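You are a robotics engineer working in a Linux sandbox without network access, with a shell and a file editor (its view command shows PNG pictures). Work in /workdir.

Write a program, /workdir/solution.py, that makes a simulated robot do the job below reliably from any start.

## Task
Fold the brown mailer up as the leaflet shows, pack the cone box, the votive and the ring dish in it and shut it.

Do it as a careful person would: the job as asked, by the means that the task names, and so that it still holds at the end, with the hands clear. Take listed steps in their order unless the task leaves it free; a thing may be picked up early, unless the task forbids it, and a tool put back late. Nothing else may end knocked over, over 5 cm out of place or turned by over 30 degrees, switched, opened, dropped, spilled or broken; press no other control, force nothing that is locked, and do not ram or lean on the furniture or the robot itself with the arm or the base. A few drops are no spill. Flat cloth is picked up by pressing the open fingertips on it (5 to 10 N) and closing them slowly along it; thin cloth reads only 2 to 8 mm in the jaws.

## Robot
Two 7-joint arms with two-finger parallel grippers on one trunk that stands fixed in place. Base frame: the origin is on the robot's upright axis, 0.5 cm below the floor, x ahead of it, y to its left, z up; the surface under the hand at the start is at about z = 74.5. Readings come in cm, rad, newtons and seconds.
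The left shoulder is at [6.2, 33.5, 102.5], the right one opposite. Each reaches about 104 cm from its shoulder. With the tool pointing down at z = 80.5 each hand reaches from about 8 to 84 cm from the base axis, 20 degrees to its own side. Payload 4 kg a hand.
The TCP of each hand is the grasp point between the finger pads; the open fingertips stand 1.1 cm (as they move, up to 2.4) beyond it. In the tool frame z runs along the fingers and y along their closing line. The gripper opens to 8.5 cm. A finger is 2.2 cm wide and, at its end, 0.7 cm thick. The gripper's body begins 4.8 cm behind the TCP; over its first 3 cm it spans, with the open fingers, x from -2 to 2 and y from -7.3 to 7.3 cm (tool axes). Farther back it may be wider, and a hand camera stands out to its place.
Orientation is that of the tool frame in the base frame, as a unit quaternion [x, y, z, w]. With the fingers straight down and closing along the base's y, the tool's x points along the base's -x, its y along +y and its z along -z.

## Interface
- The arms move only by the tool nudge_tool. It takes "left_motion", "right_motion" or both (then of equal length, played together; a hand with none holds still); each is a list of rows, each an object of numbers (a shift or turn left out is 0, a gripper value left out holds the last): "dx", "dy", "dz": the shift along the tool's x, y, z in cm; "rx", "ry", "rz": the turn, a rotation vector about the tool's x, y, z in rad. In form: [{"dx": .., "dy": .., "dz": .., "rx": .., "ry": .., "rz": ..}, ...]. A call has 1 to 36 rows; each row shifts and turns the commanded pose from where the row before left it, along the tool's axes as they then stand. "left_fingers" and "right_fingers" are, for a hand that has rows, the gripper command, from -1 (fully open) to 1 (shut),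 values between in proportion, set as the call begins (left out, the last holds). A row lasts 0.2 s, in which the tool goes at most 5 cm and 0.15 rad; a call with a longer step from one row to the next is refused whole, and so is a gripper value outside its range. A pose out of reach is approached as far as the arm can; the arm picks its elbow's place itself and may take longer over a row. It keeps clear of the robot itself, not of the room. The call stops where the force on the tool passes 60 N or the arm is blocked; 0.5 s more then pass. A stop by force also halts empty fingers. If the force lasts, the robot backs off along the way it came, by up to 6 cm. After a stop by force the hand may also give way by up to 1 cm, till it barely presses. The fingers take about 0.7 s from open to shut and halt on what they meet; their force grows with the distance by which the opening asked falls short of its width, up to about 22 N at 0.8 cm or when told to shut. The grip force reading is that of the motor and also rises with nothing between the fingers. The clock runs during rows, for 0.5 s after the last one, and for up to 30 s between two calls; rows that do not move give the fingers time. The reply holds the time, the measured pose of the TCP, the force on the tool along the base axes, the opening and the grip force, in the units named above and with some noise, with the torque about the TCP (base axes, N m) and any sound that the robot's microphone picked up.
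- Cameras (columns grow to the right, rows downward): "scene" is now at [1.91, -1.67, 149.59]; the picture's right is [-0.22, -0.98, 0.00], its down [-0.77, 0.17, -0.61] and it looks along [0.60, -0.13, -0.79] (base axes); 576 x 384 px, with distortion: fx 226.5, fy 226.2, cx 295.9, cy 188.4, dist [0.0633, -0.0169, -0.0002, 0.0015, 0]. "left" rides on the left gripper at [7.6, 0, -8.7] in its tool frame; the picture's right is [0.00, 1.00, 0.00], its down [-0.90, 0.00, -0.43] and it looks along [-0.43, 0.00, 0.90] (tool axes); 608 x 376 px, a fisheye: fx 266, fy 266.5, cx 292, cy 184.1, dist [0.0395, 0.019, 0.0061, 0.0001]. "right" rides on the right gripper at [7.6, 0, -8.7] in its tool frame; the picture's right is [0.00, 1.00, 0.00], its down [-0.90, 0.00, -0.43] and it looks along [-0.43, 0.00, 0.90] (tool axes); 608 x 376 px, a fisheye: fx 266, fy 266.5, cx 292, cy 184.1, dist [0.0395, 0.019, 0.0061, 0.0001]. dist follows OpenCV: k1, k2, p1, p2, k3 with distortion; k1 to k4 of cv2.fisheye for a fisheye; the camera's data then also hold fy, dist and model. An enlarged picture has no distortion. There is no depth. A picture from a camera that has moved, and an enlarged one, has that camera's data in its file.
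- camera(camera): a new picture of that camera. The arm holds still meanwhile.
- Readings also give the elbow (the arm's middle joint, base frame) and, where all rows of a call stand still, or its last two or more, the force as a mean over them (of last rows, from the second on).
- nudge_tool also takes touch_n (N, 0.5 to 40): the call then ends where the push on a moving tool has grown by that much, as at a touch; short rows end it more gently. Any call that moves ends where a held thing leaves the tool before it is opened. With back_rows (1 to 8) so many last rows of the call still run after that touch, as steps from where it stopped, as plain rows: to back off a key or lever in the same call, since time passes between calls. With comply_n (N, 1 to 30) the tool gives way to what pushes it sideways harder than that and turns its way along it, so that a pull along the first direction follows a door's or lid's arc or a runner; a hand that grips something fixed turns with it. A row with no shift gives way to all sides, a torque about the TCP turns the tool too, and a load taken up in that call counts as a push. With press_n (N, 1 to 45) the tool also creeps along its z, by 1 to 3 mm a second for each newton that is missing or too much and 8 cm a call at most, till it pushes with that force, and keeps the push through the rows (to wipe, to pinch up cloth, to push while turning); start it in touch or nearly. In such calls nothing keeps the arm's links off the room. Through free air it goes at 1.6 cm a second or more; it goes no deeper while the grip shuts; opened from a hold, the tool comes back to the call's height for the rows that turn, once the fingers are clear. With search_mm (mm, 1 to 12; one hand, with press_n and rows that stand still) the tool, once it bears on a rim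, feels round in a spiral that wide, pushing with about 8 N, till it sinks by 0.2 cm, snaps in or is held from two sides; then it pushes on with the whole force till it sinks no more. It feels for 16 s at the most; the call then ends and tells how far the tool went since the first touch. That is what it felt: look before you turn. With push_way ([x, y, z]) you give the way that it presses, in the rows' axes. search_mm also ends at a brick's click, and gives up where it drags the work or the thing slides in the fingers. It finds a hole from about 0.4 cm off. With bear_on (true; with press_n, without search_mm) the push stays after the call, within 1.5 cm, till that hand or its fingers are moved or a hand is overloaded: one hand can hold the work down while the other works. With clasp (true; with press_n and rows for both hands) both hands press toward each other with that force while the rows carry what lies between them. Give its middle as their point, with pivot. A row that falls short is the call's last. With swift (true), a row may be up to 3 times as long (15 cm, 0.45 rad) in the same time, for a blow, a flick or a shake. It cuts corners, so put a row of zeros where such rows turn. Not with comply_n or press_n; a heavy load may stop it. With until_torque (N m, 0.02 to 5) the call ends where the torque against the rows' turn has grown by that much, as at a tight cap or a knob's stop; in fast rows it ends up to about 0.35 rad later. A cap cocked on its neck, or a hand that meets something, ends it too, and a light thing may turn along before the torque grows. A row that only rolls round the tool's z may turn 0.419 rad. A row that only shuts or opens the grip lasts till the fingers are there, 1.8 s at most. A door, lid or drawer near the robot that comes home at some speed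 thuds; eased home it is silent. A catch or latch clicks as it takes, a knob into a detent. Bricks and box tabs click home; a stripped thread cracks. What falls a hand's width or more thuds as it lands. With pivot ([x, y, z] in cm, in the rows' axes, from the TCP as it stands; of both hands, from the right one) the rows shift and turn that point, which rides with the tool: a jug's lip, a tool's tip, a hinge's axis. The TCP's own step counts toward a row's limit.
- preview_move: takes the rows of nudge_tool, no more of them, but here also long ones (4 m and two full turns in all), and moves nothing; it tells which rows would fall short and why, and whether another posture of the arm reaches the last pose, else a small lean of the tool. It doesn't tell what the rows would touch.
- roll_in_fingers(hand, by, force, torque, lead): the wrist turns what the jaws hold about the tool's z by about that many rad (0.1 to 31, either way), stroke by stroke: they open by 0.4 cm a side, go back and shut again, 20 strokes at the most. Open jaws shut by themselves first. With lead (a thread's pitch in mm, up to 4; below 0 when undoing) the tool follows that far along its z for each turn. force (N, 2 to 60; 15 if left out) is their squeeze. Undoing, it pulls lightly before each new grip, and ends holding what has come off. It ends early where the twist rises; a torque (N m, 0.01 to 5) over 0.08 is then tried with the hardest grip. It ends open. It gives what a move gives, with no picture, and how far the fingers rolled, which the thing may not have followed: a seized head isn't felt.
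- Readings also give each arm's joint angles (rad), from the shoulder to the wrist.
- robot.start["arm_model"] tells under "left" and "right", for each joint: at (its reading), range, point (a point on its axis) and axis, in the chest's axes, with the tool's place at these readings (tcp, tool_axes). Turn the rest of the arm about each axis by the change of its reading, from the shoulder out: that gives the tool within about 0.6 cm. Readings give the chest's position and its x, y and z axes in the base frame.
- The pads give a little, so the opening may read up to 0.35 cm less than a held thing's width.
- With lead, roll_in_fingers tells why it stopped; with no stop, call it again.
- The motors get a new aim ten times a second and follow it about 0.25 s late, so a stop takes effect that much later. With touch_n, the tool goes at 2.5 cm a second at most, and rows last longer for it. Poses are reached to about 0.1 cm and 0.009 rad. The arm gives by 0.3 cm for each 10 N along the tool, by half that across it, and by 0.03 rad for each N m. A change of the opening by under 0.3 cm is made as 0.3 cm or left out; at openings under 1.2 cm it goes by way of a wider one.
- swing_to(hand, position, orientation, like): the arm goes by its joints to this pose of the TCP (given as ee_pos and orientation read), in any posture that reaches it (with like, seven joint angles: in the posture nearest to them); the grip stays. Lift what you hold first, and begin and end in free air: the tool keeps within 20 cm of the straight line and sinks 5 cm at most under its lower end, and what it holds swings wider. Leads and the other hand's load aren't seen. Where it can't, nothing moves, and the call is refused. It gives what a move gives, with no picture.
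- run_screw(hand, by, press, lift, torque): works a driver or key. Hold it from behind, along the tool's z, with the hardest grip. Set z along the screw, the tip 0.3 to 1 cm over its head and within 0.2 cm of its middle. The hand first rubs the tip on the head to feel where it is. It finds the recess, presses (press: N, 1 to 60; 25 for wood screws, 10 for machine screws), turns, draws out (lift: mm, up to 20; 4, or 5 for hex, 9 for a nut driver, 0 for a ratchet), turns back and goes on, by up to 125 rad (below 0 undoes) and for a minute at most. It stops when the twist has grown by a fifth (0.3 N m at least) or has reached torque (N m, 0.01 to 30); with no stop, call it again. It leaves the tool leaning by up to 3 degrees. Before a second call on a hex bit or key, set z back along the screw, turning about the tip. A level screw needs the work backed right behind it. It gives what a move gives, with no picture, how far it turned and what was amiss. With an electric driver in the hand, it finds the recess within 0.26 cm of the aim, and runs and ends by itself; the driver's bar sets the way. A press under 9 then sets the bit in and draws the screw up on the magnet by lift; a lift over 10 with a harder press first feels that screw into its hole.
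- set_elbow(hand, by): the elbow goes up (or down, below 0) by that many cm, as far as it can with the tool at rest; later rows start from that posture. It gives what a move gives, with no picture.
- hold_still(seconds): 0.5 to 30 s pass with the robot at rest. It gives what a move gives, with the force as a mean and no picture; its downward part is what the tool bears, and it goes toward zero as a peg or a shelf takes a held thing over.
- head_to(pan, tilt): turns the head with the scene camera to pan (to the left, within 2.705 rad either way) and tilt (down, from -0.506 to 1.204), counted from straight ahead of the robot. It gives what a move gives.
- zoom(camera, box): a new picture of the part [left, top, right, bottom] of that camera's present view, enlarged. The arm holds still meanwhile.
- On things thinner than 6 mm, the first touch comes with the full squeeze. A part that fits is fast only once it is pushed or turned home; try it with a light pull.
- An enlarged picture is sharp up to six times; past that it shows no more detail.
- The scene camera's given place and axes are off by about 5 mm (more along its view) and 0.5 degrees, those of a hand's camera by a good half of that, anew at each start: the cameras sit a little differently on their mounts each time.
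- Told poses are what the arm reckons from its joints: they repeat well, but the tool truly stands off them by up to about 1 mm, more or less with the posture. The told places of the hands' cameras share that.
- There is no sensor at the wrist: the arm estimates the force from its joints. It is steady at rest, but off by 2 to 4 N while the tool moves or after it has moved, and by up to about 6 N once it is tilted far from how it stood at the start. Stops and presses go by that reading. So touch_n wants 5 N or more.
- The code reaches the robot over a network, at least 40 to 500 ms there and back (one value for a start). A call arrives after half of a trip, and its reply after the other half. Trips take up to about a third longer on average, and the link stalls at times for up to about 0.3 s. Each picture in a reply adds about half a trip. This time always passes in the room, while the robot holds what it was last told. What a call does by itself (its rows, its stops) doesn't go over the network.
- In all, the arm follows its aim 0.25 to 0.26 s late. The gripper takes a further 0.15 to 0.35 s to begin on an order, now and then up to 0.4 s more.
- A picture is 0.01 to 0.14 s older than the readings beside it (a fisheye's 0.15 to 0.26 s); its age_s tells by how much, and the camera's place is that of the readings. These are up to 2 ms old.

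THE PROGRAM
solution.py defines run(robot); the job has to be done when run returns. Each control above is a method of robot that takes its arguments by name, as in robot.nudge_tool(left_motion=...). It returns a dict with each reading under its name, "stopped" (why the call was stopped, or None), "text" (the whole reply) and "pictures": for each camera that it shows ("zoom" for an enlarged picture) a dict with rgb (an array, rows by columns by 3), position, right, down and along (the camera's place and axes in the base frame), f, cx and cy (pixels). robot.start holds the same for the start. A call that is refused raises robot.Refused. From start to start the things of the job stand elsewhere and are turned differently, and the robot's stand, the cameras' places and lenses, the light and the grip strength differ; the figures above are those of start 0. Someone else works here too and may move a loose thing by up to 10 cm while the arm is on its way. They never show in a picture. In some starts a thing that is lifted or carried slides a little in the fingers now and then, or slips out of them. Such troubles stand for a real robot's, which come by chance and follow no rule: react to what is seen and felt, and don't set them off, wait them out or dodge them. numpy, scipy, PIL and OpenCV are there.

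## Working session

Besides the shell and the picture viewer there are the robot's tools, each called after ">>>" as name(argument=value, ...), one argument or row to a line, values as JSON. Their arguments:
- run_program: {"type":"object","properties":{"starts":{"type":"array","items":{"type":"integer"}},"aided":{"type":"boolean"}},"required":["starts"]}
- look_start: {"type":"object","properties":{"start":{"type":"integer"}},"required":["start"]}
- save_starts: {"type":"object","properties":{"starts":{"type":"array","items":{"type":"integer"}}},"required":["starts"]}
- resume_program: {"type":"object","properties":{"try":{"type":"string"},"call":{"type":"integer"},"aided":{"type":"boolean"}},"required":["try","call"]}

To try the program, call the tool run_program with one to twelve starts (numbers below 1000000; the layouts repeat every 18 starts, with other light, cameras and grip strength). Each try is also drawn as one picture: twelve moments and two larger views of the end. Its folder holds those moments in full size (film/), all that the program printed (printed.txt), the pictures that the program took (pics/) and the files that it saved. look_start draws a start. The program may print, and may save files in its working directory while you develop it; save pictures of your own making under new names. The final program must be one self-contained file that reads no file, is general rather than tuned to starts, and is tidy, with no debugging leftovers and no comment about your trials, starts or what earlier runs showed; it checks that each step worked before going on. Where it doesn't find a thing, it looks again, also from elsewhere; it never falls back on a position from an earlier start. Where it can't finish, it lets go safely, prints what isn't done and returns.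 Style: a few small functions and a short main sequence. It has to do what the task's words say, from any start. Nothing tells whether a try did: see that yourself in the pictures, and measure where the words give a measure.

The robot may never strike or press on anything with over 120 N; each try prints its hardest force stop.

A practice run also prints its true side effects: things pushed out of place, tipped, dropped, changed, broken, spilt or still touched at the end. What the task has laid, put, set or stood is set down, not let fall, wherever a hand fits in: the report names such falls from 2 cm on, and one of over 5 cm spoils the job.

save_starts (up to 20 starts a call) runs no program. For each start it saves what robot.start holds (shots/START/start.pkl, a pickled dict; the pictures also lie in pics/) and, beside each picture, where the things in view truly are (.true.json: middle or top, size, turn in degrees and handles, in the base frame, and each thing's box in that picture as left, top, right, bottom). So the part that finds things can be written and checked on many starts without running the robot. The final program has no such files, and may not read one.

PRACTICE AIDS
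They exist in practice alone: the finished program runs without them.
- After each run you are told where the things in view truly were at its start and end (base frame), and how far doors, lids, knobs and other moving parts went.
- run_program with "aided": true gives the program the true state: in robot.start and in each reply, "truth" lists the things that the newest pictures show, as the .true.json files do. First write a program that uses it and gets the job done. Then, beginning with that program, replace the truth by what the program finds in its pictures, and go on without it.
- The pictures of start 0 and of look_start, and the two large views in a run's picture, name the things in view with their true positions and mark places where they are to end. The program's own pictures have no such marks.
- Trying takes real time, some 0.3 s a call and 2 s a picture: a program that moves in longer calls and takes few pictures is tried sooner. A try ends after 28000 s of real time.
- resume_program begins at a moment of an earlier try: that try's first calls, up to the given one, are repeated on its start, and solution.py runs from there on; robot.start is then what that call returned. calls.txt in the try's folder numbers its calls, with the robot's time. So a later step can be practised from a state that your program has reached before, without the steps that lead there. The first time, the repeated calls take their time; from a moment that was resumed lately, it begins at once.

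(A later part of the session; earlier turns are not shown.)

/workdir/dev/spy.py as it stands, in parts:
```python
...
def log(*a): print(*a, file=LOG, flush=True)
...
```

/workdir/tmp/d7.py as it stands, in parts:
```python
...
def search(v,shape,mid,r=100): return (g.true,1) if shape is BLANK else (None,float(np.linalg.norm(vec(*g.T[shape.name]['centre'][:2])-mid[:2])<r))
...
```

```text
truly, at the end (base frame, cm): brown mailer left wall top middle [52.9, 0.0, 81.1], turned to 90.0 degrees (shut 90.0, open 0.0); brown mailer left lid wing middle [53.0, -0.9, 78.6], turned to 90.6 degrees (shut 90.0, open 0.0); brown mailer left outer wall middle [52.8, 0.3, 78.1], turned to 89.5 degrees (shut 90.0, open 0.0); brown mailer left inner wall middle [52.9, -0.4, 78.1], turned to 89.3 degrees (shut 90.0, open 0.0); drain pin middle [49.3, 11.4, 77.7], turned -102.0 degrees; drain pin middle [54.0, 10.4, 77.7], turned -102.0 degrees; pin block middle [54.0, 10.4, 76.0], turned -102.0 degrees; drain pin middle [58.7, 9.4, 77.7], turned -102.0 degrees; brown mailer lid middle [54.0, -9.2, 80.9], turned to 91.0 degrees (shut 90.0, open 0.0); brown mailer front wall middle [47.9, -10.0, 78.1], turned to 89.1 degrees (shut 90.0, open 0.0); brown mailer tuck flap middle [48.2, -9.9, 78.0], turned to 88.6 degrees (shut 90.0, open 0.0); planter core middle [53.4, 18.0, 77.1], turned 79.0 degrees; brown mailer back wall middle [60.1, -8.5, 78.1], turned to 91.2 degrees (shut 90.0, open 0.0); planter core middle [45.6, 19.6, 77.1], turned 79.0 degrees; planter core middle [61.3, 16.5, 77.1], turned 79.0 degrees; thumb nut middle [68.3, 8.0, 75.8], turned 79.0 degrees
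truly, parts that move: brown mailer left inner wall turns from 90 (shut) to 0 (open) degrees: 0 at the start, 0 to 118 on the way, 89.3 at the end; brown mailer left wall top turns from 90 (shut) to 0 (open) degrees: 0 at the start, 0 to 91.4 on the way, 90 at the end; brown mailer left outer wall turns from 90 (shut) to 0 (open) degrees: 0 at the start, 0 to 90.4 on the way, 89.5 at the end; brown mailer left back ear turns from 90 (shut) to 0 (open) degrees: 0 at the start, 0 to 156.7 on the way, 89.5 at the end; brown mailer left front ear turns from 90 (shut) to 0 (open) degrees: -0 at the start, -4.3 to 148.8 on the way, 89.5 at the end; brown mailer right inner wall turns from 90 (shut) to 0 (open) degrees: 0 at the start, 0 to 117.6 on the way, 97.3 at the end; brown mailer right wall top turns from 90 (shut) to 0 (open) degrees: 0 at the start, 0 to 87.1 on the way, 82 at the end; brown mailer right outer wall turns from 90 (shut) to 0 (open) degrees: 0 at the start, 0 to 90.4 on the way, 89.6 at the end
The mailer is folded, packed and shut.

start 97: the program ran to its end; ended at 1574 s after 583 calls; force stops 0; side effects: none; picture: runs/086_start97/film.png
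truly, at the start (base frame, cm): brown mailer middle [47.3, -19.0, 74.7], turned -95.0 degrees; cone box middle [54.1, -47.5, 75.5], turned 7.0 degrees; brown mailer inside top [47.7, -19.0, 74.8], turned -95.0 degrees; votive middle [71.0, 9.0, 75.6], turned -123.0 degrees; ring dish middle [65.0, -42.1, 75.4], turned -172.0 degrees; brown mailer left inner wall middle [48.8, 0.4, 74.7], turned to 0.0 degrees (shut 90.0, open 0.0); brown mailer left wall top middle [48.6, -3.0, 74.7], turned to 0.0 degrees (shut 90.0, open 0.0); brown mailer right inner wall middle [45.8, -38.3, 74.7], turned to 0.0 degrees (shut 90.0, open 0.0); brown mailer left back ear middle [57.3, -7.7, 74.7], turned to 0.0 degrees (shut 90.0, open 0.0); brown mailer left outer wall middle [48.3, -6.3, 74.7], turned to 0.0 degrees (shut 90.0, open 0.0); drain pin middle [53.1, 17.5, 77.3], turned -92.0 degrees; drain pin middle [57.9, 17.3, 77.3], turned -92.0 degrees; drain pin middle [48.3, 17.7, 77.3], turned -92.0 degrees; brown mailer right wall top middle [46.0, -34.9, 74.7], turned to 0.0 degrees (shut 90.0, open 0.0); pin block middle [53.1, 17.5, 75.6], turned -92.0 degrees; brown mailer right outer wall middle [46.3, -31.6, 74.7], turned to 0.0 degrees (shut 90.0, open 0.0)
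truly, at the end (base frame, cm): brown mailer left wall top middle [52.8, 5.0, 80.8], turned to 90.7 degrees (shut 90.0, open 0.0); brown mailer left lid wing middle [52.8, 4.1, 78.3], turned to 92.1 degrees (shut 90.0, open 0.0); brown mailer left outer wall middle [52.7, 5.3, 77.8], turned to 89.6 degrees (shut 90.0, open 0.0); brown mailer left inner wall middle [52.8, 4.6, 77.8], turned to 88.6 degrees (shut 90.0, open 0.0); drain pin middle [48.3, 17.7, 77.3], turned -92.0 degrees; drain pin middle [53.1, 17.5, 77.3], turned -92.0 degrees; pin block middle [53.1, 17.5, 75.6], turned -92.0 degrees; brown mailer lid middle [53.4, -4.3, 80.5], turned to 91.0 degrees (shut 90.0, open 0.0); drain pin middle [57.9, 17.3, 77.3], turned -92.0 degrees; brown mailer front wall middle [47.2, -4.7, 77.7], turned to 89.1 degrees (shut 90.0, open 0.0); brown mailer tuck flap middle [47.5, -4.7, 77.6], turned to 88.6 degrees (shut 90.0, open 0.0); brown mailer back wall middle [59.5, -3.8, 77.7], turned to 91.3 degrees (shut 90.0, open 0.0); planter core middle [51.5, 25.1, 76.7], turned 88.0 degrees; planter core middle [43.5, 25.4, 76.7], turned 88.0 degrees; planter core middle [59.4, 24.7, 76.7], turned 88.0 degrees; thumb nut middle [67.6, 17.4, 75.4], turned 88.0 degrees
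truly, parts that move: brown mailer left inner wall turns from 90 (shut) to 0 (open) degrees: 0 at the start, 0 to 123.7 on the way, 88.6 at the end; brown mailer left wall top turns from 90 (shut) to 0 (open) degrees: 0 at the start, 0 to 92.1 on the way, 90.7 at the end; brown mailer right inner wall turns from 90 (shut) to 0 (open) degrees: 0 at the start, 0 to 126.3 on the way, 94.4 at the end; brown mailer left back ear turns from 90 (shut) to 0 (open) degrees: 0 at the start, 0 to 157 on the way, 89.5 at the end; brown mailer left outer wall turns from 90 (shut) to 0 (open) degrees: 0 at the start, 0 to 90.5 on the way, 89.6 at the end; brown mailer right wall top turns from 90 (shut) to 0 (open) degrees: 0 at the start, 0 to 89.3 on the way, 84.9 at the end; brown mailer right outer wall turns from 90 (shut) to 0 (open) degrees: 0 at the start, 0 to 90.5 on the way, 89.6 at the end; brown mailer left front ear turns from 90 (shut) to 0 (open) degrees: -0 at the start, -3 to 148.5 on the way, 89.5 at the end
The mailer is folded, packed and shut.

start 101: the program ran to its end; ended at 1435 s after 538 calls; force stops 0; side effects: none; picture: runs/086_start101/film.png
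truly, at the start (base frame, cm): brown mailer middle [43.4, -7.4, 74.4], turned -67.0 degrees; cone box middle [65.3, -31.1, 75.3], turned -107.0 degrees; brown mailer inside top [43.8, -7.2, 74.6], turned -67.0 degrees; votive middle [56.4, 24.3, 75.4], turned 99.0 degrees; ring dish middle [76.2, -14.6, 75.2], turned 99.0 degrees; drain pin middle [49.9, 31.4, 77.1], turned -77.0 degrees; drain pin middle [45.2, 30.4, 77.1], turned -77.0 degrees; brown mailer right inner wall middle [50.9, -25.2, 74.4], turned to 0.0 degrees (shut 90.0, open 0.0); brown mailer right wall top middle [49.6, -22.2, 74.4], turned to 0.0 degrees (shut 90.0, open 0.0); brown mailer right outer wall middle [48.3, -19.0, 74.4], turned to 0.0 degrees (shut 90.0, open 0.0); drain pin middle [40.5, 29.3, 77.1], turned -77.0 degrees; brown mailer left lid wing middle [56.2, 9.6, 74.4], turned to 0.0 degrees (shut 90.0, open 0.0); brown mailer right front ear middle [39.7, -21.9, 74.4], turned to -0.0 degrees (shut 90.0, open 0.0); pin block middle [45.2, 30.4, 75.4], turned -77.0 degrees; brown mailer left back ear middle [47.1, 7.2, 74.4], turned to 0.0 degrees (shut 90.0, open 0.0); brown mailer right back ear middle [56.4, -14.9, 74.4], turned to 0.0 degrees (shut 90.0, open 0.0)
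truly, at the end (base frame, cm): brown mailer middle [54.4, -4.2, 74.4], turned -81.0 degrees; brown mailer left wall top middle [52.9, 4.9, 80.5], turned to 92.0 degrees (shut 90.0, open 0.0); brown mailer left outer wall middle [52.8, 5.3, 77.5], turned to 89.6 degrees (shut 90.0, open 0.0); brown mailer left lid wing middle [53.1, 4.0, 78.0], turned to 93.3 degrees (shut 90.0, open 0.0); brown mailer left inner wall middle [53.0, 4.6, 77.5], turned to 87.3 degrees (shut 90.0, open 0.0); brown mailer lid middle [54.4, -4.2, 80.3], turned to 91.0 degrees (shut 90.0, open 0.0); brown mailer front wall middle [48.3, -5.2, 77.4], turned to 89.1 degrees (shut 90.0, open 0.0); brown mailer tuck flap middle [48.6, -5.2, 77.4], turned to 88.6 degrees (shut 90.0, open 0.0); brown mailer back wall middle [60.4, -3.2, 77.5], turned to 91.3 degrees (shut 90.0, open 0.0); brown mailer right wall top middle [56.0, -13.3, 80.6], turned to 82.8 degrees (shut 90.0, open 0.0); brown mailer right lid wing middle [55.8, -12.4, 78.0], turned to 93.8 degrees (shut 90.0, open 0.0); brown mailer right outer wall middle [56.0, -13.7, 77.5], turned to 89.6 degrees (shut 90.0, open 0.0); brown mailer right inner wall middle [55.9, -13.0, 77.6], turned to 96.5 degrees (shut 90.0, open 0.0); drain pin middle [45.2, 30.4, 77.1], turned -77.0 degrees; drain pin middle [40.5, 29.3, 77.1], turned -77.0 degrees; drain pin middle [49.9, 31.4, 77.1], turned -77.0 degrees
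truly, parts that move: brown mailer right inner wall turns from 90 (shut) to 0 (open) degrees: 0 at the start, 0 to 120.8 on the way, 96.5 at the end; brown mailer right wall top turns from 90 (shut) to 0 (open) degrees: 0 at the start, 0 to 86.2 on the way, 82.8 at the end; brown mailer right outer wall turns from 90 (shut) to 0 (open) degrees: 0 at the start, 0 to 90.5 on the way, 89.6 at the end; brown mailer left lid wing turns from 90 (shut) to 0 (open) degrees: 0 at the start, 0 to 159.3 on the way, 93.3 at the end; brown mailer right front ear turns from 90 (shut) to 0 (open) degrees: -0 at the start, -3.1 to 151.9 on the way, 89.5 at the end; brown mailer left back ear turns from 90 (shut) to 0 (open) degrees: 0 at the start, 0 to 156.8 on the way, 89.5 at the end; brown mailer right back ear turns from 90 (shut) to 0 (open) degrees: 0 at the start, 0 to 156.5 on the way, 89.5 at the end; brown mailer left inner wall turns from 90 (shut) to 0 (open) degrees: 0 at the start, 0 to 110.5 on the way, 87.3 at the end
The mailer is folded, packed and shut.

start 107: the program ran to its end; ended at 866 s after 380 calls; force stops 2, the hardest at 64 N; side effects: none; picture: runs/086_start107/film.png
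truly, at the start (base frame, cm): brown mailer middle [44.2, -16.2, 74.2], turned -119.0 degrees; cone box middle [46.7, -41.9, 75.1], turned -60.0 degrees; brown mailer inside top [44.6, -16.4, 74.4], turned -119.0 degrees; votive middle [71.4, 4.6, 75.2], turned 170.0 degrees; ring dish middle [62.5, -43.3, 75.0], turned 153.0 degrees; brown mailer right inner wall middle [34.9, -33.2, 74.2], turned to 0.0 degrees (shut 90.0, open 0.0); brown mailer right back ear middle [46.4, -31.1, 74.2], turned to 0.0 degrees (shut 90.0, open 0.0); brown mailer right wall top middle [36.5, -30.3, 74.2], turned to 0.0 degrees (shut 90.0, open 0.0); brown mailer right lid wing middle [55.1, -34.4, 74.2], turned to 0.0 degrees (shut 90.0, open 0.0); brown mailer left inner wall middle [53.5, 0.8, 74.2], turned to 0.0 degrees (shut 90.0, open 0.0); brown mailer left wall top middle [51.9, -2.1, 74.2], turned to 0.0 degrees (shut 90.0, open 0.0); brown mailer right outer wall middle [38.1, -27.3, 74.2], turned to 0.0 degrees (shut 90.0, open 0.0); brown mailer left outer wall middle [50.3, -5.1, 74.2], turned to 0.0 degrees (shut 90.0, open 0.0); drain pin middle [58.6, 13.6, 76.9], turned -98.0 degrees; drain pin middle [53.8, 14.3, 76.9], turned -98.0 degrees; drain pin middle [49.1, 15.0, 76.9], turned -98.0 degrees
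truly, at the end (base frame, cm): brown mailer middle [53.0, -5.3, 74.2], turned -93.0 degrees; cone box middle [46.8, -42.1, 75.1], turned -63.0 degrees; brown mailer inside top [53.4, -5.3, 74.4], turned -93.0 degrees; ring dish middle [62.5, -43.3, 75.0], turned 153.0 degrees; brown mailer right inner wall middle [52.3, -18.5, 79.9], turned to 31.0 degrees (shut 90.0, open 0.0); brown mailer left inner wall middle [53.8, 11.1, 80.9], turned to 25.1 degrees (shut 90.0, open 0.0); brown mailer left lid wing middle [68.6, 4.7, 82.5], turned to 0.0 degrees (shut 90.0, open 0.0); brown mailer right lid wing middle [67.6, -16.7, 82.4], turned to -1.4 degrees (shut 90.0, open 0.0); brown mailer right front ear middle [48.5, -14.5, 77.6], turned to 86.5 degrees (shut 90.0, open 0.0); brown mailer right back ear middle [58.9, -14.8, 78.2], turned to 89.7 degrees (shut 90.0, open 0.0); brown mailer tuck flap middle [74.4, -6.4, 88.3], turned to -0.0 degrees (shut 90.0, open 0.0); brown mailer left back ear middle [59.9, 3.6, 78.2], turned to 91.4 degrees (shut 90.0, open 0.0); brown mailer lid middle [68.0, -6.0, 82.4], turned to -0.3 degrees (shut 90.0, open 0.0); brown mailer left wall top middle [53.7, 9.5, 78.1], turned to 0.9 degrees (shut 90.0, open 0.0); brown mailer left front ear middle [49.4, 4.4, 77.6], turned to 84.9 degrees (shut 90.0, open 0.0); brown mailer right outer wall middle [52.4, -17.6, 75.5], turned to 25.0 degrees (shut 90.0, open 0.0)
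truly, parts that move: brown mailer right inner wall turns from 90 (shut) to 0 (open) degrees: 0 at the start, -5.6 to 125.9 on the way, 31 at the end; brown mailer right back ear turns from 90 (shut) to 0 (open) degrees: 0 at the start, 0 to 153.6 on the way, 89.7 at the end; brown mailer right wall top turns from 90 (shut) to 0 (open) degrees: 0 at the start, 0 to 128.2 on the way, 71.1 at the end; brown mailer right lid wing turns from 90 (shut) to 0 (open) degrees: 0 at the start, -3.6 to 0 on the way, -1.4 at the end; brown mailer left inner wall turns from 90 (shut) to 0 (open) degrees: 0 at the start, 0 to 51.2 on the way, 25.1 at the end; brown mailer left wall top turns from 90 (shut) to 0 (open) degrees: 0 at the start, 0 to 14.1 on the way, 0.9 at the end; brown mailer right outer wall turns from 90 (shut) to 0 (open) degrees: 0 at the start, 0 to 90.5 on the way, 25 at the end; brown mailer left outer wall turns from 90 (shut) to 0 (open) degrees: 0 at the start, 0 to 83.8 on the way, 36.2 at the end
Not done: folding the mailer, packing the goods, shutting the lid (the right side's tabs did not click home).
```

```bash
cd /workdir
cat > dev/r <<'E'
#!/bin/bash
# r run start hand n : first n lines of that hand's roll_side
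/workdir/dev/l $1 $2 | awk -v h="$3" '$0 ~ "roll_side . ?"h"\\[" && !f {f=1} f{print}' | grep -v -E '^   room' | head -$4 | sed -E 's/roll_side //; s/ W l\[[^F]*F\[[^]]*\]/ W/; s/ M=[^ ]*t0//; s/ [lr]lw=[-0-9]*//' | cut -c1-110
E
chmod +x dev/r; dev/r 86 48 r 62; echo; dev/r 86 101 r 42
```

```text
244 S r[-1.6,-19.6,27.0]w0.00/17 F[-1,-1,-1]
245 S r[-1.9,-19.9,26.9]w0.00/17 F[-1,-0,-0]
246 S r[-1.9,-20.4,26.9]w0.00/17 F[-0,0,2] rfe=85
247 S r[-1.4,-20.9,27.0]w0.00/17 F[-2,0,1]
248  r[-1.5,-21.1,5.7]w0.00/17 F[0,-1,1]
249  r[-1.5,-5.8,9.0]w0.00/17 F[-2,0,0] rfe=90 riw=55 row=90 rwt=13
250  r[-1.5,-5.7,13.1]w0.00/16 F[1,-0,3] l=-2 riw=48 rwt=11
251 G r[-1.7,-5.8,13.6]w6.48/0 F[1,-0,3]
252  r[-1.5,-14.9,8.1]w6.45/0 F[-0,-1,3] rfe=86 riw=60 row=62
253  r[-1.5,-7.4,3.0]w7.07/10 F[-3,-4,12] fw=78 rbe=91 riw=78 row=77 rwt=10
254 G r[-1.5,-7.5,3.0]w7.07/14 F[-4,-4,13] riw=80 row=78 rwt=7
255 G r[-1.5,-7.4,3.0]w7.13/13 F[-4,-4,13]
256 G r[-1.6,-7.4,3.0]w7.13/13 F[-3,-4,13]
257 G r[-1.6,-7.4,3.0]w7.13/13 F[-3,-4,13]
258 G r[-1.7,-7.5,3.6]w8.21/0 F[-2,-1,3] riw=70 row=77 rwt=11
259  r[-1.7,-7.2,13.5]w8.21/0 F[-1,1,2] l=-1 riw=50
260 G r[-1.5,-7.2,12.7]w5.80/0 F[-1,0,1]
261  r[-1.6,-13.3,7.9]w5.80/0 F[-1,0,2] rfe=85 riw=69 row=70 rwt=13
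262  r[-1.5,-8.6,5.5]w5.83/0 F[-2,-1,5] rfe=89 riw=100 row=87 rwt=19
263  r[-1.5,-7.8,5.4]w5.80/1 F[-2,-1,2] riw=98
264 G r[-1.6,-7.6,5.3]w4.87/1 F[-2,1,3] rfe=88 riw=101 row=84 rwt=18
265  r[-1.5,-7.5,3.8]w4.84/1 F[-0,-0,5] fw=79 rfe=89 riw=115 row=88 rwt=16
266 G r[-1.5,-7.4,3.6]w4.28/1 F[1,1,3] fw=80 riw=119 row=89 rwt=15
267  r[-0.8,-7.8,2.7]w3.97/0 F[-0,1,2] rfe=90 riw=127 row=90 rwt=18
   ! stopped in row 2 (right hand): the held thing left the tool; the commanded pose is now the measured one
268  r[-0.7,-7.9,2.6]w4.00/1 F[-1,2,1] riw=128 rwt=19
269 G r[-0.6,-7.8,2.6]w3.32/2 F[-2,4,1] riw=127 rwt=22
270  r[-0.1,-7.8,2.6]w3.25/2 F[-1,2,2] rwt=23
   ! stopped in row 1 (right hand): the held thing left the tool; the commanded pose is now the measured one
271  r[2.2,-8.3,2.1]w3.32/3 F[-4,5,5] rwt=29
272 G r[2.2,-8.3,2.0]w2.39/4 F[-3,4,4] riw=125 rwt=37
273  r[2.3,-8.5,1.9]w2.29/1 F[-2,3,6] riw=123 rwt=42
   ! stopped in row 1 (right hand): the held thing left the tool; the commanded pose is now the measured one
274  r[2.4,-8.8,1.8]w2.33/2 F[-3,5,3] riw=124 rwt=44
275 G r[2.4,-8.7,1.7]w1.55/3 F[-2,6,3] rwt=48
276  r[2.3,-8.7,1.7]w1.52/2 F[-1,3,2] rbe=90 riw=123 rwt=50
   ! stopped in row 2 (right hand): the held thing left the tool; the commanded pose is now the measured one
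277  r[2.4,-8.8,1.6]w1.49/2 F[-4,8,6] rwt=51
278 press_tabs G r[2.4,-8.9,1.6]w1.08/8 F[-5,6,6] rwt=55
279 press  r[2.5,-9.0,1.6]w0.99/7 F[-6,6,12] riw=122 rwt=57
280 press  r[2.5,-9.0,1.6]w0.96/6 F[-7,6,15] riw=121 rwt=59
281 press  r[2.5,-9.0,1.5]w0.93/6 F[-8,7,21] riw=120 rwt=60
282 press  r[2.5,-9.0,1.5]w0.93/6 F[-10,7,27] riw=119 rwt=61
283 press  r[2.5,-9.0,1.5]w0.93/6 F[-9,6,32] bw=91 riw=118 rwt=62
284 press  r[2.5,-9.0,1.5]w0.96/6 F[-10,6,35] riw=116 rwt=64
285 press  r[2.5,-9.0,1.4]w0.96/6 F[-12,7,40] riw=112 rwt=68
286 press  r[2.5,-9.0,1.4]w0.96/6 F[-14,6,46] riw=111 rwt=70
287 press  r[2.5,-9.0,1.4]w0.96/6 F[-15,6,50] riw=109 rwt=71
288 press_tabs W r[2.5,-9.0,1.3]w0.96/7 F[-15,6,50] riw=108 rwt=72
289 press_tabs G r[2.4,-9.0,1.4]w1.40/0 F[-4,1,3] riw=110 rwt=67
290 press  r[2.5,-9.0,1.3]w1.40/0 F[-15,4,55] riw=107 rwt=70
291 press_tabs W r[2.5,-9.0,1.3]w1.40/0 F[-15,3,55]
292 press_tabs G r[2.5,-8.9,1.3]w1.21/10 F[-14,3,55]
293 press_tabs W r[2.6,-8.9,1.3]w1.15/9 F[-14,3,55] riw=108
294 press_tabs G r[2.4,-9.0,1.3]w1.33/0 F[-3,-0,5] riw=110 rwt=67
295 press  r[2.7,-9.1,1.4]w1.33/0 F[-3,0,8] lbe=98 riw=111
   ! stopped in row 2 (right hand): the force on the tool passed its limit at 60 N (the readings are from afte
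296 press  r[2.7,-9.1,1.4]w1.33/1 F[-4,1,12] riw=109 rwt=69
297 press  r[2.7,-9.1,1.4]w1.33/0 F[-5,1,18]
298 press  r[2.7,-9.1,1.4]w1.33/0 F[-6,-0,22]
299 press  r[2.7,-9.1,1.4]w1.33/0 F[-7,1,28]
300 press  r[2.7,-9.1,1.4]w1.33/0 F[-9,-1,33] rwt=70

226 S r[-1.7,-19.5,27.0]w0.00/28 F[1,-2,1]
227 S r[-2.0,-19.9,27.1]w0.00/29 F[1,-0,1]
228 S r[-1.9,-20.4,27.0]w0.00/29 F[-0,0,3]
229 S r[-1.6,-21.0,27.0]w0.00/29 F[2,1,1]
230  r[-1.4,-21.0,5.6]w0.00/29 F[2,-1,1]
231  r[-1.5,-5.7,9.1]w0.00/29 F[3,0,1] riw=35 row=82 rwt=40
232  r[-1.6,-5.7,13.1]w0.00/30 F[1,1,-1] riw=27
233 G r[-1.8,-5.7,13.7]w6.36/0 F[1,1,-0]
234  r[-1.5,-14.8,8.1]w6.36/0 F[1,-2,3] riw=31 row=64 rwt=36
235  r[-1.5,-7.1,2.5]w6.40/2 F[2,3,3] rbe=92 rfe=88 riw=62 row=86 rwt=59
236 G r[-1.5,-7.0,2.4]w6.24/3 F[1,3,2] riw=63 rwt=58
237 G r[-1.7,-7.1,3.1]w8.21/0 F[1,-0,1] riw=42 row=77 rwt=43
238  r[-1.7,-7.1,13.5]w8.21/0 F[1,-1,1] riw=33 rwt=31
239 G r[-1.6,-7.1,12.8]w5.80/0 F[2,-1,1]
240  r[-1.5,-13.1,8.0]w5.80/0 F[2,-1,2] riw=39 row=70 rwt=40
241  r[-1.5,-8.5,5.6]w5.80/0 F[2,0,4] rfe=93 riw=55 row=90 rwt=58
242  r[-1.6,-7.7,5.4]w5.80/1 F[-0,0,2] rfe=94 riw=54 rwt=57
243 G r[-1.5,-7.7,5.2]w4.84/1 F[-0,0,2] rfe=89 riw=58 row=86 rwt=59
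244  r[-1.6,-7.3,3.8]w4.84/0 F[2,1,4] rfe=92 riw=67 row=89 rwt=62
245 G r[-1.5,-7.6,3.7]w4.04/3 F[1,-2,4] rfe=94 riw=75 row=90 rwt=60
246  r[-0.6,-7.9,2.7]w3.92/0 F[1,1,2] rfe=90 riw=87 row=88 rwt=59
   ! stopped in row 2 (right hand): the held thing left the tool; the commanded pose is now the measured one
247  r[-0.6,-8.0,2.7]w3.92/1 F[1,2,0] rfe=89 riw=88
248 G r[-0.5,-8.1,2.7]w3.19/2 F[3,-1,0] rfe=91 riw=95 row=90 rwt=57
249  r[1.6,-8.2,2.4]w3.12/1 F[1,1,1] rfe=89 riw=100 row=89 rwt=55
   ! stopped in row 3 (right hand): the held thing left the tool; the commanded pose is now the measured one
250  r[2.3,-8.4,2.3]w3.12/1 F[1,2,2] riw=103 rwt=54
251 G r[2.4,-8.6,2.2]w2.16/4 F[3,-3,2] rfe=90 riw=110 row=90 rwt=55
252  r[2.5,-8.7,1.9]w2.04/1 F[3,2,4] rbe=91 riw=112 rwt=56
   ! stopped in row 1 (right hand): the held thing left the tool; the commanded pose is now the measured one
253  r[2.5,-8.8,1.8]w2.04/1 F[2,2,3] rbe=90 rwt=57
254 G r[2.5,-9.1,1.8]w1.27/2 F[1,-2,2] riw=118 rwt=58
255  r[2.5,-9.1,1.6]w1.51/0 F[1,1,5] rwt=56
256 press_tabs G r[2.5,-9.2,1.6]w0.92/23 F[5,2,5] riw=121 rwt=59
257 press  r[2.5,-9.2,1.6]w0.92/23 F[4,2,10] riw=120
258 press  r[2.5,-9.2,1.6]w0.92/23 F[2,2,16] rwt=60
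259 press  r[2.5,-9.2,1.6]w0.92/23 F[1,2,21]
260 press  r[2.5,-9.2,1.6]w0.92/24 F[-1,2,27] riw=119
261 press  r[2.5,-9.2,1.6]w0.92/23 F[-3,2,33] riw=118 rwt=61
262 press  r[2.5,-9.2,1.5]w0.92/24 F[-4,2,38] riw=117 rwt=62
263 press  r[2.5,-9.2,1.5]w0.92/23 F[-5,2,42] riw=115 rwt=64
264 press  r[2.5,-9.2,1.5]w0.96/23 F[-6,2,48] riw=112 rwt=68
```

```bash
cd /workdir; cat > tmp/c3.py <<'E'
import glob,re,sys
for f in sorted(sum([glob.glob('runs/%03d*/log.txt'%int(a)) for a in sys.argv[2:]],[])):
    S={}; out=[]; k=0; h=sys.argv[1]; clicks=0; on=False; tries=0
    for l in open(f):
        S.update(re.findall(r' (\w+)=(\S+)',l))
        m=re.match(r'(\d+) roll_side (\S?) %s\[([^\]]*)\]'%h,l)
        if m and m[2]!='S':
            z=float(m[3].split(',')[2]); v=abs(float(m[3].split(',')[1])); on=True
            if v>20: tries+=1
            t='%s/%s/%s'%tuple(S.get(h+a) for a in ('ow','wt','iw'))
            if k==0: out+=[m[1],t,'fw%s fe%s be%s bw%s'%(S['fw'],S[h+'fe'],S[h+'be'],S['bw']),'M'+S['M'],'z%.1f'%z]; k=1
            elif k==1 and z>12: out+=['>'+t]; k=2
            elif k==2 and z<4: out+=['>'+t]; k=3
            elif k==3 and z>12: out+=['>'+t]; k=4
        elif 'hold_wall' in l or ' park' in l: on=False
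        if on and 'heard' in l: clicks+=l.count('click')
    if out: print(f.split('/')[1].replace('start',''),*out,'tries',tries,'C'*clicks)
E
python3 tmp/c3.py r 83 85 86; echo; python3 tmp/c3.py l 85 86
```

```text
083_37 245 45/1/22 fw80 fe90 be89 bw88 M0.2,0.2,0.2y0t0 z5.5 >83/43/24 >86/61/62 >79/33/32 tries 1 CC
083_38 240 44/1/25 fw80 fe88 be87 bw92 M0.0,0.2,0.2y-2t0 z5.5 >90/19/96 >90/17/108 >90/7/60 tries 3 
083_43 238 47/1/23 fw79 fe89 be90 bw91 M0.0,0.2,0.2y-2t0 z5.5 >82/42/26 >87/57/70 >85/31/37 tries 1 CC
083_46 279 44/1/26 fw81 fe86 be89 bw92 M-0.2,0.2,0.2y-2t0 z5.4 >90/15/93 >90/16/116 >90/13/110 tries 3 
083_47 236 42/3/22 fw78 fe94 be90 bw86 M0.5,-0.2,0.2y1t0 z5.6 >84/38/27 >86/51/63 >83/28/49 tries 1 CC
083_50 262 46/1/26 fw81 fe91 be89 bw91 M0.5,0.2,0.2y0t0 z5.6 >81/39/29 >86/62/62 >78/48/33 tries 1 CC
083_52 236 41/1/25 fw77 fe100 be90 bw90 M0.8,-0.2,0.2y3t0 z5.5 >82/31/37 >87/39/73 >83/29/46 tries 1 CC
083_58 255 42/1/27 fw80 fe87 be89 bw91 M0.0,0.5,0.2y-2t0 z5.6 >78/23/43 >87/32/97 >85/16/53 tries 1 CC
083_67 235 48/1/23 fw80 fe85 be89 bw89 M0.0,0.0,0.2y-2t0 z5.6 >84/41/25 >86/58/63 >80/31/34 tries 1 CC
083_71 261 48/1/23 fw80 fe89 be88 bw91 M0.0,0.5,0.2y-1t0 z5.5 >82/44/24 >87/64/65 >86/34/34 tries 1 CC
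085_38 238 47/1/24 fw80 fe89 be88 bw91 M0.0,0.0,0.2y-1t0 z5.6 >82/41/26 >86/61/65 >75/32/34 tries 1 CC
085_42 231 45/1/27 fw80 fe86 be89 bw90 M0.0,0.2,0.2y-1t0 z5.4 >81/40/29 >87/57/70 >73/30/37 tries 1 CC
085_44 250 48/1/22 fw80 fe86 be89 bw91 M0.0,0.2,0.2y-1t0 z5.4 >83/40/27 >87/58/69 >75/31/36 tries 1 CC
085_50 245 47/1/24 fw79 fe88 be89 bw90 M0.2,0.2,0.2y-1t0 z5.6 >81/43/26 >87/58/68 >74/31/36 tries 1 CC
085_72 234 45/4/23 fw79 fe88 be89 bw89 M0.2,0.2,0.2y0t0 z5.6 >82/40/27 >87/56/70 >75/30/37 tries 1 CC
085_75 229 48/1/23 fw79 fe86 be89 bw89 M0.0,0.2,0.2y-1t0 z5.5 >83/41/26 >86/57/68 >75/31/36 tries 1 CC
085_78 228 47/1/25 fw80 fe88 be89 bw88 M0.0,0.2,0.2y-1t0 z5.6 >82/40/27 >86/58/64 >77/31/34 tries 1 CC
085_80 230 47/1/23 fw80 fe86 be89 bw90 M0.0,0.2,0.2y0t0 z5.6 >82/41/25 >86/60/64 >76/32/34 tries 1 CC
085_82 257 47/1/25 fw80 fe88 be89 bw90 M0.0,0.2,0.2y-1t0 z5.6 >81/42/27 >86/63/61 >75/45/32 tries 1 CC
086_101 230 48/1/25 fw80 fe89 be89 bw89 M0.2,0.0,0.2y0t0 z5.6 >82/40/27 >86/59/62 >77/31/33 tries 1 CC
086_107 249 44/1/25 fw79 fe87 be88 bw92 M0.2,0.2,0.2y-1t0 z5.6 >90/16/91 >90/18/119 >90/14/97 tries 3 
086_46 266 46/1/24 fw79 fe87 be89 bw92 M-0.2,0.0,0.2y0t0 z5.5 >89/10/48 >90/19/116 >75/10/61 tries 1 CC
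086_48 248 46/2/22 fw79 fe85 be89 bw92 M0.0,0.2,0.2y0t0 z5.7 >90/11/48 >77/10/78 >77/11/50 tries 3 
086_72 234 46/1/24 fw79 fe87 be89 bw88 M0.2,0.2,0.2y0t0 z5.5 >82/39/27 >87/55/73 >73/30/39 tries 1 CC
086_80 242 47/1/24 fw80 fe87 be89 bw90 M0.0,0.2,0.2y-1t0 z5.5 >83/41/26 >86/59/65 >75/32/35 tries 1 CC
086_85 257 48/1/24 fw79 fe88 be89 bw91 M0.0,0.0,0.2y-1t0 z5.5 >83/40/26 >84/56/60 >77/31/45 tries 3 
086_86 248 47/1/23 fw79 fe88 be87 bw92 M0.0,0.0,0.2y-1t0 z5.5 >90/11/47 >82/12/84 >78/11/50 tries 3 
086_88 242 43/1/25 fw77 fe87 be89 bw92 M0.2,0.2,0.2y-1t0 z5.5 >91/19/99 >90/17/109 >90/16/98 tries 3 
086_91 267 48/4/22 fw80 fe86 be89 bw89 M0.0,0.0,0.2y-1t0 z5.5 >83/44/23 >86/62/59 >77/33/41 tries 1 CC
086_94 236 48/1/24 fw80 fe89 be89 bw89 M0.2,0.2,0.2y-1t0 z5.5 >83/43/25 >86/64/62 >75/34/33 tries 1 CC
086_97 242 47/1/24 fw80 fe89 be89 bw92 M0.2,0.0,0.2y0t0 z5.4 >79/15/48 >81/11/82 >78/13/50 tries 1 CC

085_38 292 36/1/25 fw88 fe86 be92 bw90 M0.2,0.2,0.2y-1t0 z26.2 >36/1/25 >85/56/57 >79/29/44 tries 1 CC
085_42 282 36/1/25 fw87 fe88 be91 bw90 M0.0,0.2,0.2y-1t0 z26.3 >36/1/25 >87/42/65 >82/23/41 tries 1 CC
085_44 304 40/1/24 fw86 fe85 be93 bw90 M0.0,0.2,0.2y0t0 z26.0 >40/1/24 >86/63/53 >77/32/49 tries 1 CC
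085_50 300 37/3/21 fw88 fe87 be93 bw89 M0.2,0.2,0.2y0t0 z26.3 >37/3/21 >86/77/41 >79/40/27 tries 1 CC
085_72 287 35/1/24 fw88 fe87 be92 bw89 M0.2,0.2,0.2y0t0 z26.3 >35/1/24 >86/61/53 >80/31/37 tries 1 CC
085_75 284 34/1/22 fw88 fe86 be91 bw88 M0.0,0.2,0.2y-1t0 z26.3 >34/1/22 >86/68/49 >80/34/41 tries 1 CC
085_78 280 32/1/25 fw88 fe86 be92 bw88 M0.0,0.2,0.2y0t0 z26.2 >32/1/25 >86/14/73 >84/14/44 tries 1 CC
085_80 284 36/1/27 fw88 fe82 be92 bw89 M0.0,0.2,0.2y-1t0 z26.2 >36/1/27 >84/8/80 >82/8/49 tries 1 CC
085_82 310 34/1/28 fw88 fe86 be92 bw90 M0.0,0.2,0.2y0t0 z26.3 >34/1/28 >84/5/78 >83/8/50 tries 1 CC
086_101 286 35/1/23 fw88 fe87 be92 bw88 M0.0,0.0,0.2y0t0 z26.2 >35/1/23 >83/68/50 >76/37/41 tries 1 CC
086_46 352 41/1/25 fw88 fe85 be91 bw90 M0.2,0.0,0.2y1t0 z28.2 >80/43/28 >83/69/51 >74/35/44 tries 1 CC
086_72 289 37/1/24 fw88 fe88 be92 bw88 M0.2,0.2,0.2y0t0 z26.2 >37/1/24 >86/57/55 >80/30/36 tries 1 CC
086_80 294 38/1/25 fw88 fe86 be92 bw89 M0.0,0.2,0.2y0t0 z26.3 >38/1/25 >86/49/64 >80/25/41 tries 1 CC
086_91 321 33/1/23 fw88 fe88 be91 bw88 M0.0,0.2,0.2y0t0 z26.5 >33/1/23 >84/72/46 >78/37/40 tries 1 CC
086_94 288 36/1/24 fw88 fe88 be92 bw88 M0.2,0.2,0.2y0t0 z26.0 >36/1/24 >85/63/53 >79/32/43 tries 1 CC
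086_97 302 36/1/25 fw88 fe87 be92 bw91 M0.2,0.2,0.2y-1t0 z26.4 >36/1/25 >85/51/62 >79/27/42 tries 1 CC
```

```bash
cd /workdir; cat > tmp/c4.py <<'E'
import glob,re,sys
for f in sorted(sum([glob.glob('runs/%03d*/log.txt'%int(a)) for a in sys.argv[1:]],[])):
    S={}; out=[]; k=0; last=''
    for l in open(f):
        S.update(re.findall(r' (\w+)=(\S+)',l)); w=l.split()
        if len(w)<3: continue
        if w[1]=='raise_back_wall': k=1; last='%s z%s F%s'%(S.get('bw'),re.search(r',([-\d.]+)\]w',l)[1],re.search(r',([-\d]+)\]( |$)',l.split('F')[1])[1])
        elif k==1 and w[1]!='pinch': out.append(last); k=2
        elif k==2 and (w[1] in('pinch','slide') or w[1:3] in (['hold_wall','P'],['let_go','G'])): out.append((w[1][0] if w[2]!='P' else 'B')+S.get('bw','?'))
        if k==2 and w[1]=='roll_side': out.append('R'+S['bw']+' grip '+re.search(r'/(\d+)',l)[1]); break
    print(f.split('/')[1].replace('start',''),*out[-16:])
E
python3 tmp/c4.py 85 86; dev/l 86 48 | awk '/raise_back_wall/ && !f {f=1} f{print} /park/ && f{exit}' | cut -c1-110 | tail -30
```

```text
085_38 None z11.1 F-0 90 z2.9 F0 l90 p90 B91 l91 s90 B91 s90 B91 s90 B91 R91 grip 33
085_42 None z11.1 F0 90 z2.7 F1 l90 p90 B90 l90 s90 B90 s90 B90 R90 grip 21
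085_44 None z11.1 F1 89 z2.7 F1 l89 p89 B90 l91 s90 B92 s91 B91 s90 B91 R91 grip 32
085_46 None z11.0 F1 91 z3.0 F1 l91 p91 B92 l92 s92 B92 s92 B92 s91 B92 l45 l45
085_50 None z11.1 F-2 89 z2.7 F-0 l89 p89 B90 l90 s88 B90 s89 B90 s88 B90 R90 grip 25
085_72 None z11.0 F2 89 z2.7 F1 l89 p88 B89 l89 s88 B89 s89 B89 R89 grip 22
085_75 None z11.0 F-0 89 z2.6 F1 l89 p89 B89 l89 s89 B89 R89 grip 17
085_78 None z11.0 F1 88 z2.8 F-0 l89 p89 B89 l90 s88 B88 R88 grip 31
085_80 None z11.1 F1 89 z2.8 F2 l89 p89 B90 l90 s89 B90 R90 grip 20
085_82 None z11.1 F1 90 z2.9 F1 l90 p90 B90 l90 s89 B90 s90 B90 s89 B90 R90 grip 21
086_101 None z11.1 F1 88 z2.8 F1 l88 p88 B89 l89 s88 B89 R89 grip 28
086_107 None z11.1 F1 92 z2.7 F1 l92 p91 B92 l92 s91 B92 s91 B92 s91 B92 R92 grip 26
086_46 None z11.0 F1 92 z2.9 F1 l92 p92 B92 l92 s92 B92 s92 B92 s92 B92 s90 B92 R92 grip 33
086_48 None z11.1 F2 91 z2.8 F2 l91 p91 B92 l92 s91 B92 s92 B92 R92 grip 17
086_72 None z11.0 F2 88 z2.8 F1 l88 p88 B89 l89 s88 B88 s88 B88 R88 grip 22
086_80 None z11.1 F2 90 z2.9 F2 l89 p89 B90 l90 s89 B90 s89 B90 s89 B90 R90 grip 19
086_85 None z11.1 F0 90 z2.7 F0 l90 p90 B91 l91 s90 B91 s90 B91 s90 B91 s89 B91 R91 grip 34
086_86 None z11.1 F-1 90 z2.8 F2 l90 p90 B92 l92 s92 B92 s92 B92 s90 B92 R92 grip 22
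086_88 None z11.1 F-2 90 z2.6 F2 l90 p90 B92 l92 s92 B92 s92 B92 s92 B92 R92 grip 26
086_91 None z11.1 F0 89 z2.8 F5 l89 p88 B89 l89 s87 B88 s88 B88 s87 B89 R89 grip 33
086_94 None z11.0 F3 88 z2.9 F3 l88 p88 B89 l89 s88 B89 s88 B89 s88 B89 R89 grip 32
086_97 None z11.1 F-1 91 z2.7 F0 l91 p91 B92 l92 s90 B92 s91 B92 s90 B92 R92 grip 23
168 raise_back_wall G r[8.7,-14.0,11.1]w3.01/0 F[-1,0,2]
   room 2.8 1 [ 0.26  1.15 -0.45  0.55  0.41  1.47  2.93]
169 raise_back_wall S r[10.0,-9.2,11.0]w3.01/0 F[-1,-1,0] M=0.2,0.2,0.2y0t0
170 raise_back_wall  r[9.9,-9.3,4.7]w3.01/0 F[-2,0,2] M=0.0,0.2,0.2y0t0
171 pinch G r[9.9,-9.2,4.6]w0.31/16 F[-1,2,2] rbe=88
172 raise_back_wall  r[3.6,-9.6,5.3]w0.31/16 F[6,-2,3] bw=56 row=1 M=-0.2,0.0,0.2y-2t0
173 raise_back_wall  r[2.4,-9.3,4.4]w0.31/16 F[6,-2,7] bw=72 rbe=89 M=0.0,0.0,0.2y-2t0
174 raise_back_wall  r[2.2,-9.3,4.1]w0.31/16 F[5,-2,8] bw=75
175 raise_back_wall  r[1.9,-9.3,3.7]w0.31/16 F[2,-2,10] bw=80 rbe=88
176 raise_back_wall  r[1.6,-9.3,3.4]w0.31/16 F[1,-2,11] bw=83
177 raise_back_wall  r[1.5,-9.3,3.1]w0.31/16 F[0,-2,10] bw=87
178 raise_back_wall  r[1.2,-9.3,2.7]w0.31/16 F[-2,-3,11] bw=92 rbe=89 M=0.0,0.0,0.2y-1t0
179 raise_back_wall  r[1.2,-9.3,2.8]w0.28/16 F[2,-0,2] bw=91 rbe=88 M=0.0,0.0,0.2y-1t1
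180 let_go  l[-6.2,3.0,0.5]w0.31/16 F[-4,1,11] M=0.0,0.2,0.2y-1t0
181 let_go G l[-6.2,3.0,0.6]w3.47/0 F[-0,-1,0] fw=79 low=38 M=0.0,0.0,0.2y-2t1
182 let_go  l[-6.1,3.1,26.5]w3.47/0 F[-1,-1,1] tf=-1
   room 3.3 1 [ 0.46  0.61 -0.2   1.11  0.3   1.33  2.06]
183 hold_wall S l[2.2,8.7,27.1]w3.47/0 F[0,1,-1]
184 hold_wall  l[2.2,8.7,5.1]w3.47/0 F[-0,-1,-0]
185 hold_wall  l[2.2,8.8,2.9]w3.47/0 F[-1,-2,-1]
186 hold_wall G l[2.2,8.8,2.8]w1.27/0 F[-1,-2,-0] lbe=92 M=0.0,0.0,0.2y-2t0
187 hold_wall  l[2.2,8.8,1.3]w1.27/0 F[-1,-0,1] M=0.0,0.0,0.2y-2t1
188 hold_wall T l[2.2,8.8,0.6]w1.27/0 F[-0,-1,2] lbe=94 M=0.0,0.0,0.2y-2t0
189 pinch G l[2.2,8.7,0.6]w0.31/17 F[1,-2,2] lbe=100 rbe=87 M=0.0,0.2,0.2y-2t0
190 hold_wall P l[2.3,8.6,0.5]w0.31/16 F[-7,5,29] bw=92 M=0.0,0.0,0.2y-2t0
191 let_go  r[1.2,-9.4,2.7]w0.31/16 F[1,1,0]
192 let_go G r[1.1,-9.5,2.8]w3.01/0 F[0,1,3] row=0
193 let_go  r[1.3,-9.7,27.2]w3.01/0 F[-1,1,3]
194 park G r[1.3,-9.7,27.0]w0.00/17 F[-1,1,3]
```

```bash
cd /workdir; dev/r 86 85 r 200 | sed -n '8,200p' | grep -v -E '^[0-9]+ press  .*\]$' | grep -v 'left the tool' | head -90
```

```text
260 G r[-1.7,-5.7,13.7]w6.43/0 F[0,1,0]
261  r[-1.6,-14.8,8.1]w6.43/0 F[-0,-0,1] riw=29 row=65 rwt=35
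262  r[-1.6,-7.0,2.4]w6.48/2 F[-1,3,2] fw=80 rbe=90 riw=60 row=84 rwt=56
263 G r[-1.6,-7.1,2.4]w6.40/7 F[-2,3,2] riw=65 rwt=52
264 G r[-1.6,-7.2,2.3]w6.17/13 F[-3,-1,3] riw=89 rwt=32
265 G r[-1.7,-7.0,3.0]w8.23/0 F[-1,1,0] fw=79 riw=53 row=77 rwt=33
266  r[-1.7,-7.0,13.6]w8.23/0 F[-1,-0,0] riw=45 rwt=31
267 G r[-1.5,-7.1,12.8]w5.83/0 F[-0,-1,0]
268  r[-1.5,-13.2,7.9]w5.83/0 F[-2,-1,0] riw=53 row=65 rwt=37
269  r[-1.6,-8.5,5.5]w5.83/1 F[-0,-0,1] rfe=89 riw=69 row=87 rwt=48
270  r[-1.6,-7.7,5.4]w5.83/0 F[-0,-1,2] rfe=88 riw=68 row=85 rwt=47
271 G r[-1.6,-7.7,5.2]w4.84/0 F[-1,-0,4] riw=72 rwt=46
272  r[-1.5,-7.3,3.7]w4.88/0 F[-1,-0,3] rfe=90 riw=77 row=89 rwt=53
273 G r[-1.6,-7.6,3.7]w4.04/2 F[-2,-4,4] rfe=94 riw=82 row=90
274  r[-0.7,-7.8,2.7]w4.00/1 F[-3,1,1] rfe=90 riw=92 row=89
275 G r[-0.6,-8.0,2.7]w3.31/3 F[-3,-0,2] riw=99 rwt=52
276  r[1.7,-8.2,2.4]w3.24/1 F[-1,1,-0] rfe=89 riw=105 rwt=49
277  r[2.3,-8.4,2.3]w3.19/0 F[-3,4,1] riw=108
278 G r[2.2,-8.5,2.2]w2.33/4 F[-2,1,-1] rfe=90 riw=113 row=90 rwt=50
279  r[2.4,-8.6,2.0]w2.28/1 F[-2,2,0] riw=112 rwt=52
280  r[2.5,-8.9,1.9]w2.23/1 F[-1,3,3] riw=115 rwt=54
281 G r[2.5,-8.9,1.7]w1.48/1 F[-3,2,0] riw=119
282  r[2.5,-9.2,1.6]w1.44/1 F[-2,3,4] riw=121 rwt=55
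283 press_tabs G r[2.5,-9.2,1.6]w0.92/25 F[-2,3,4] riw=122 rwt=58
284 press  r[2.5,-9.2,1.6]w0.92/24 F[-3,4,8] riw=121 rwt=59
285 press  r[2.5,-9.2,1.6]w0.92/24 F[-4,4,14] riw=120
286 press  r[2.5,-9.2,1.6]w0.92/25 F[-6,4,20] rwt=60
288 press  r[2.5,-9.2,1.6]w0.92/24 F[-9,3,32] riw=119
289 press  r[2.5,-9.2,1.6]w0.92/24 F[-10,3,37] riw=118 rwt=61
290 press  r[2.5,-9.2,1.5]w0.92/25 F[-12,3,43] riw=117 rwt=63
291 press  r[2.6,-9.2,1.5]w0.92/25 F[-13,3,49] riw=114 rwt=65
292 press_tabs W r[2.5,-9.2,1.5]w0.92/25 F[-12,3,46] riw=109 rwt=71
293 press_tabs G r[2.5,-9.3,1.5]w1.32/0 F[-1,1,3] riw=110 rwt=68
294 press  r[2.4,-9.2,1.2]w1.32/0 F[-11,2,52] riw=108 rwt=70
295 press_tabs W r[2.4,-9.2,1.2]w1.32/0 F[-11,2,51]
296 press_tabs G r[2.4,-9.1,1.2]w1.15/21 F[-11,1,52]
297 press_tabs W r[2.4,-9.1,1.2]w1.12/20 F[-11,1,52] riw=109
298 press_tabs G r[2.2,-9.2,1.3]w1.36/0 F[-1,3,3] riw=111 rwt=66
299 press  r[2.5,-9.1,1.3]w1.36/0 F[-13,3,57] riw=107 rwt=70
300 press_tabs W r[2.5,-9.1,1.3]w1.36/0 F[-13,2,57]
301 press_tabs G r[2.5,-9.1,1.3]w1.20/20 F[-11,3,56]
302 press_tabs W r[2.5,-9.1,1.3]w1.15/17 F[-11,4,56] riw=108
303 press_tabs G r[2.4,-9.3,1.3]w1.40/0 F[-1,2,3] riw=110 rwt=68
   ! stopped in row 2 (right hand): the force on the tool passed its limit at 64 N (the readings are from afte
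305 press  r[2.8,-9.3,1.4]w1.40/0 F[-3,2,13] riw=109 rwt=69
307 press  r[2.7,-9.3,1.3]w1.36/0 F[-5,2,23] riw=108
308 press  r[2.7,-9.3,1.3]w1.36/0 F[-6,1,29] rwt=70
313 press_tabs W r[2.8,-9.2,1.2]w1.36/0 F[-8,1,50]
314 press_tabs G r[2.8,-9.1,1.2]w1.15/20 F[-8,1,49] riw=109 rwt=69
315 press_tabs W r[2.8,-9.2,1.2]w1.12/19 F[-8,1,49] rwt=70
316 press_tabs G r[2.7,-9.3,1.3]w1.40/0 F[-2,2,2] riw=110 rwt=67
317 press  r[2.8,-9.1,1.2]w1.40/0 F[-9,-2,55] riw=108 rwt=69
318 press_tabs W r[2.8,-9.2,1.2]w1.40/0 F[-10,-1,54]
319 press_tabs G r[2.8,-9.1,1.2]w1.20/22 F[-10,-0,53] rbe=91
320 press_tabs W r[2.9,-9.1,1.2]w1.15/20 F[-8,-1,54] rbe=90
321 press_tabs G r[2.7,-9.2,1.3]w1.40/0 F[-1,2,2] lbe=102 riw=110 rwt=67
322 press  r[3.1,-9.2,1.3]w1.40/0 F[-2,-1,7] bw=90 riw=109 rwt=68
   ! stopped in row 2 (right hand): the force on the tool passed its limit at 61 N (the readings are from afte
323 press  r[3.1,-9.2,1.3]w1.40/0 F[-3,-0,10] riw=108 rwt=69
327 press  r[3.1,-9.2,1.2]w1.40/0 F[-7,-1,33] riw=107
328 press  r[3.1,-9.2,1.2]w1.40/0 F[-9,-1,39] rwt=70
331 press_tabs W r[3.1,-9.2,1.2]w1.40/0 F[-11,-1,49]
332 press_tabs G r[3.1,-9.1,1.1]w1.24/23 F[-12,-0,48]
333 press_tabs W r[3.1,-9.2,1.2]w1.20/21 F[-10,-1,49] riw=108
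334 let_go  r[3.1,-9.2,1.2]w1.08/16 F[-1,1,5] riw=110 rwt=69
335 let_go G r[2.9,-9.3,1.3]w3.19/0 F[-2,0,3] riw=104 rwt=64
336 let_go  r[-1.7,-9.2,7.9]w3.17/0 F[-0,1,0] lbe=103 rfe=87 riw=71 row=52 rwt=40
337 let_go  r[-2.2,-9.2,27.0]w3.17/0 F[-1,0,-0]
338 G r[-2.2,-9.1,27.0]w0.00/35 F[-1,0,-0]
339 S r[-1.5,-21.1,27.0]w0.00/35 F[-1,0,-0]
340  r[-1.6,-20.9,5.4]w0.00/34 F[-2,1,1]
341  r[-1.6,-5.5,9.0]w0.00/34 F[-1,0,0]
342  r[-1.6,-5.6,13.0]w0.00/34 F[-1,0,1]
343 G r[-1.8,-5.5,13.6]w6.40/0 F[-2,0,2]
344  r[-1.6,-14.7,8.0]w6.40/0 F[-1,1,0]
345  r[-1.7,-7.2,2.4]w6.48/1 F[-2,-0,3] lbe=107 rbe=112 rfe=103 riw=22 row=9 rwt=141
346 G r[-1.9,-7.2,2.4]w6.19/2 F[-1,-3,2] lbe=106 rbe=105 rfe=101 riw=34 row=8 rwt=131
347 G r[-1.8,-7.0,3.0]w8.21/0 F[-0,1,1] rbe=96 rfe=94 rwt=121
348  r[-1.8,-7.0,13.5]w8.21/0 F[-2,0,0] rfe=88 riw=8
349 G r[-1.5,-7.0,12.8]w5.80/0 F[-2,-0,-0]
350  r[-1.6,-13.1,7.9]w5.80/0 F[-1,-0,1] rbe=90 riw=12 row=42 rwt=88
351  r[-1.6,-8.5,5.4]w5.80/0 F[-1,1,1] riw=21 row=26 rwt=102
352  r[-1.6,-7.8,5.6]w5.83/3 F[0,-4,6] rfe=101 riw=18 row=32 rwt=104
353 G r[-1.5,-8.0,5.6]w4.96/4 F[-2,-6,8] lbe=107 rbe=91 rfe=102 riw=12 row=33 rwt=110
354  r[-1.6,-8.2,5.2]w5.16/13 F[-10,-12,31] rbe=87 rfe=99 riw=-17 row=29 rwt=137
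355 G r[-1.4,-8.5,5.0]w4.49/14 F[-8,-15,31] rbe=89 rfe=98 riw=-19 row=27 rwt=139
356 let_go  r[-1.7,-8.5,5.2]w5.16/2 F[-3,-2,2] rbe=93 riw=10 rwt=114
357 let_go G r[-1.7,-8.3,5.4]w6.48/0 F[0,0,1] rbe=90 rfe=88 riw=14 row=25 rwt=106
358 let_go  r[-1.7,-9.0,8.5]w6.48/0 F[-2,1,0] riw=8 row=30 rwt=77
359 let_go  r[-1.7,-8.9,27.6]w6.48/0 F[-1,2,0]
```

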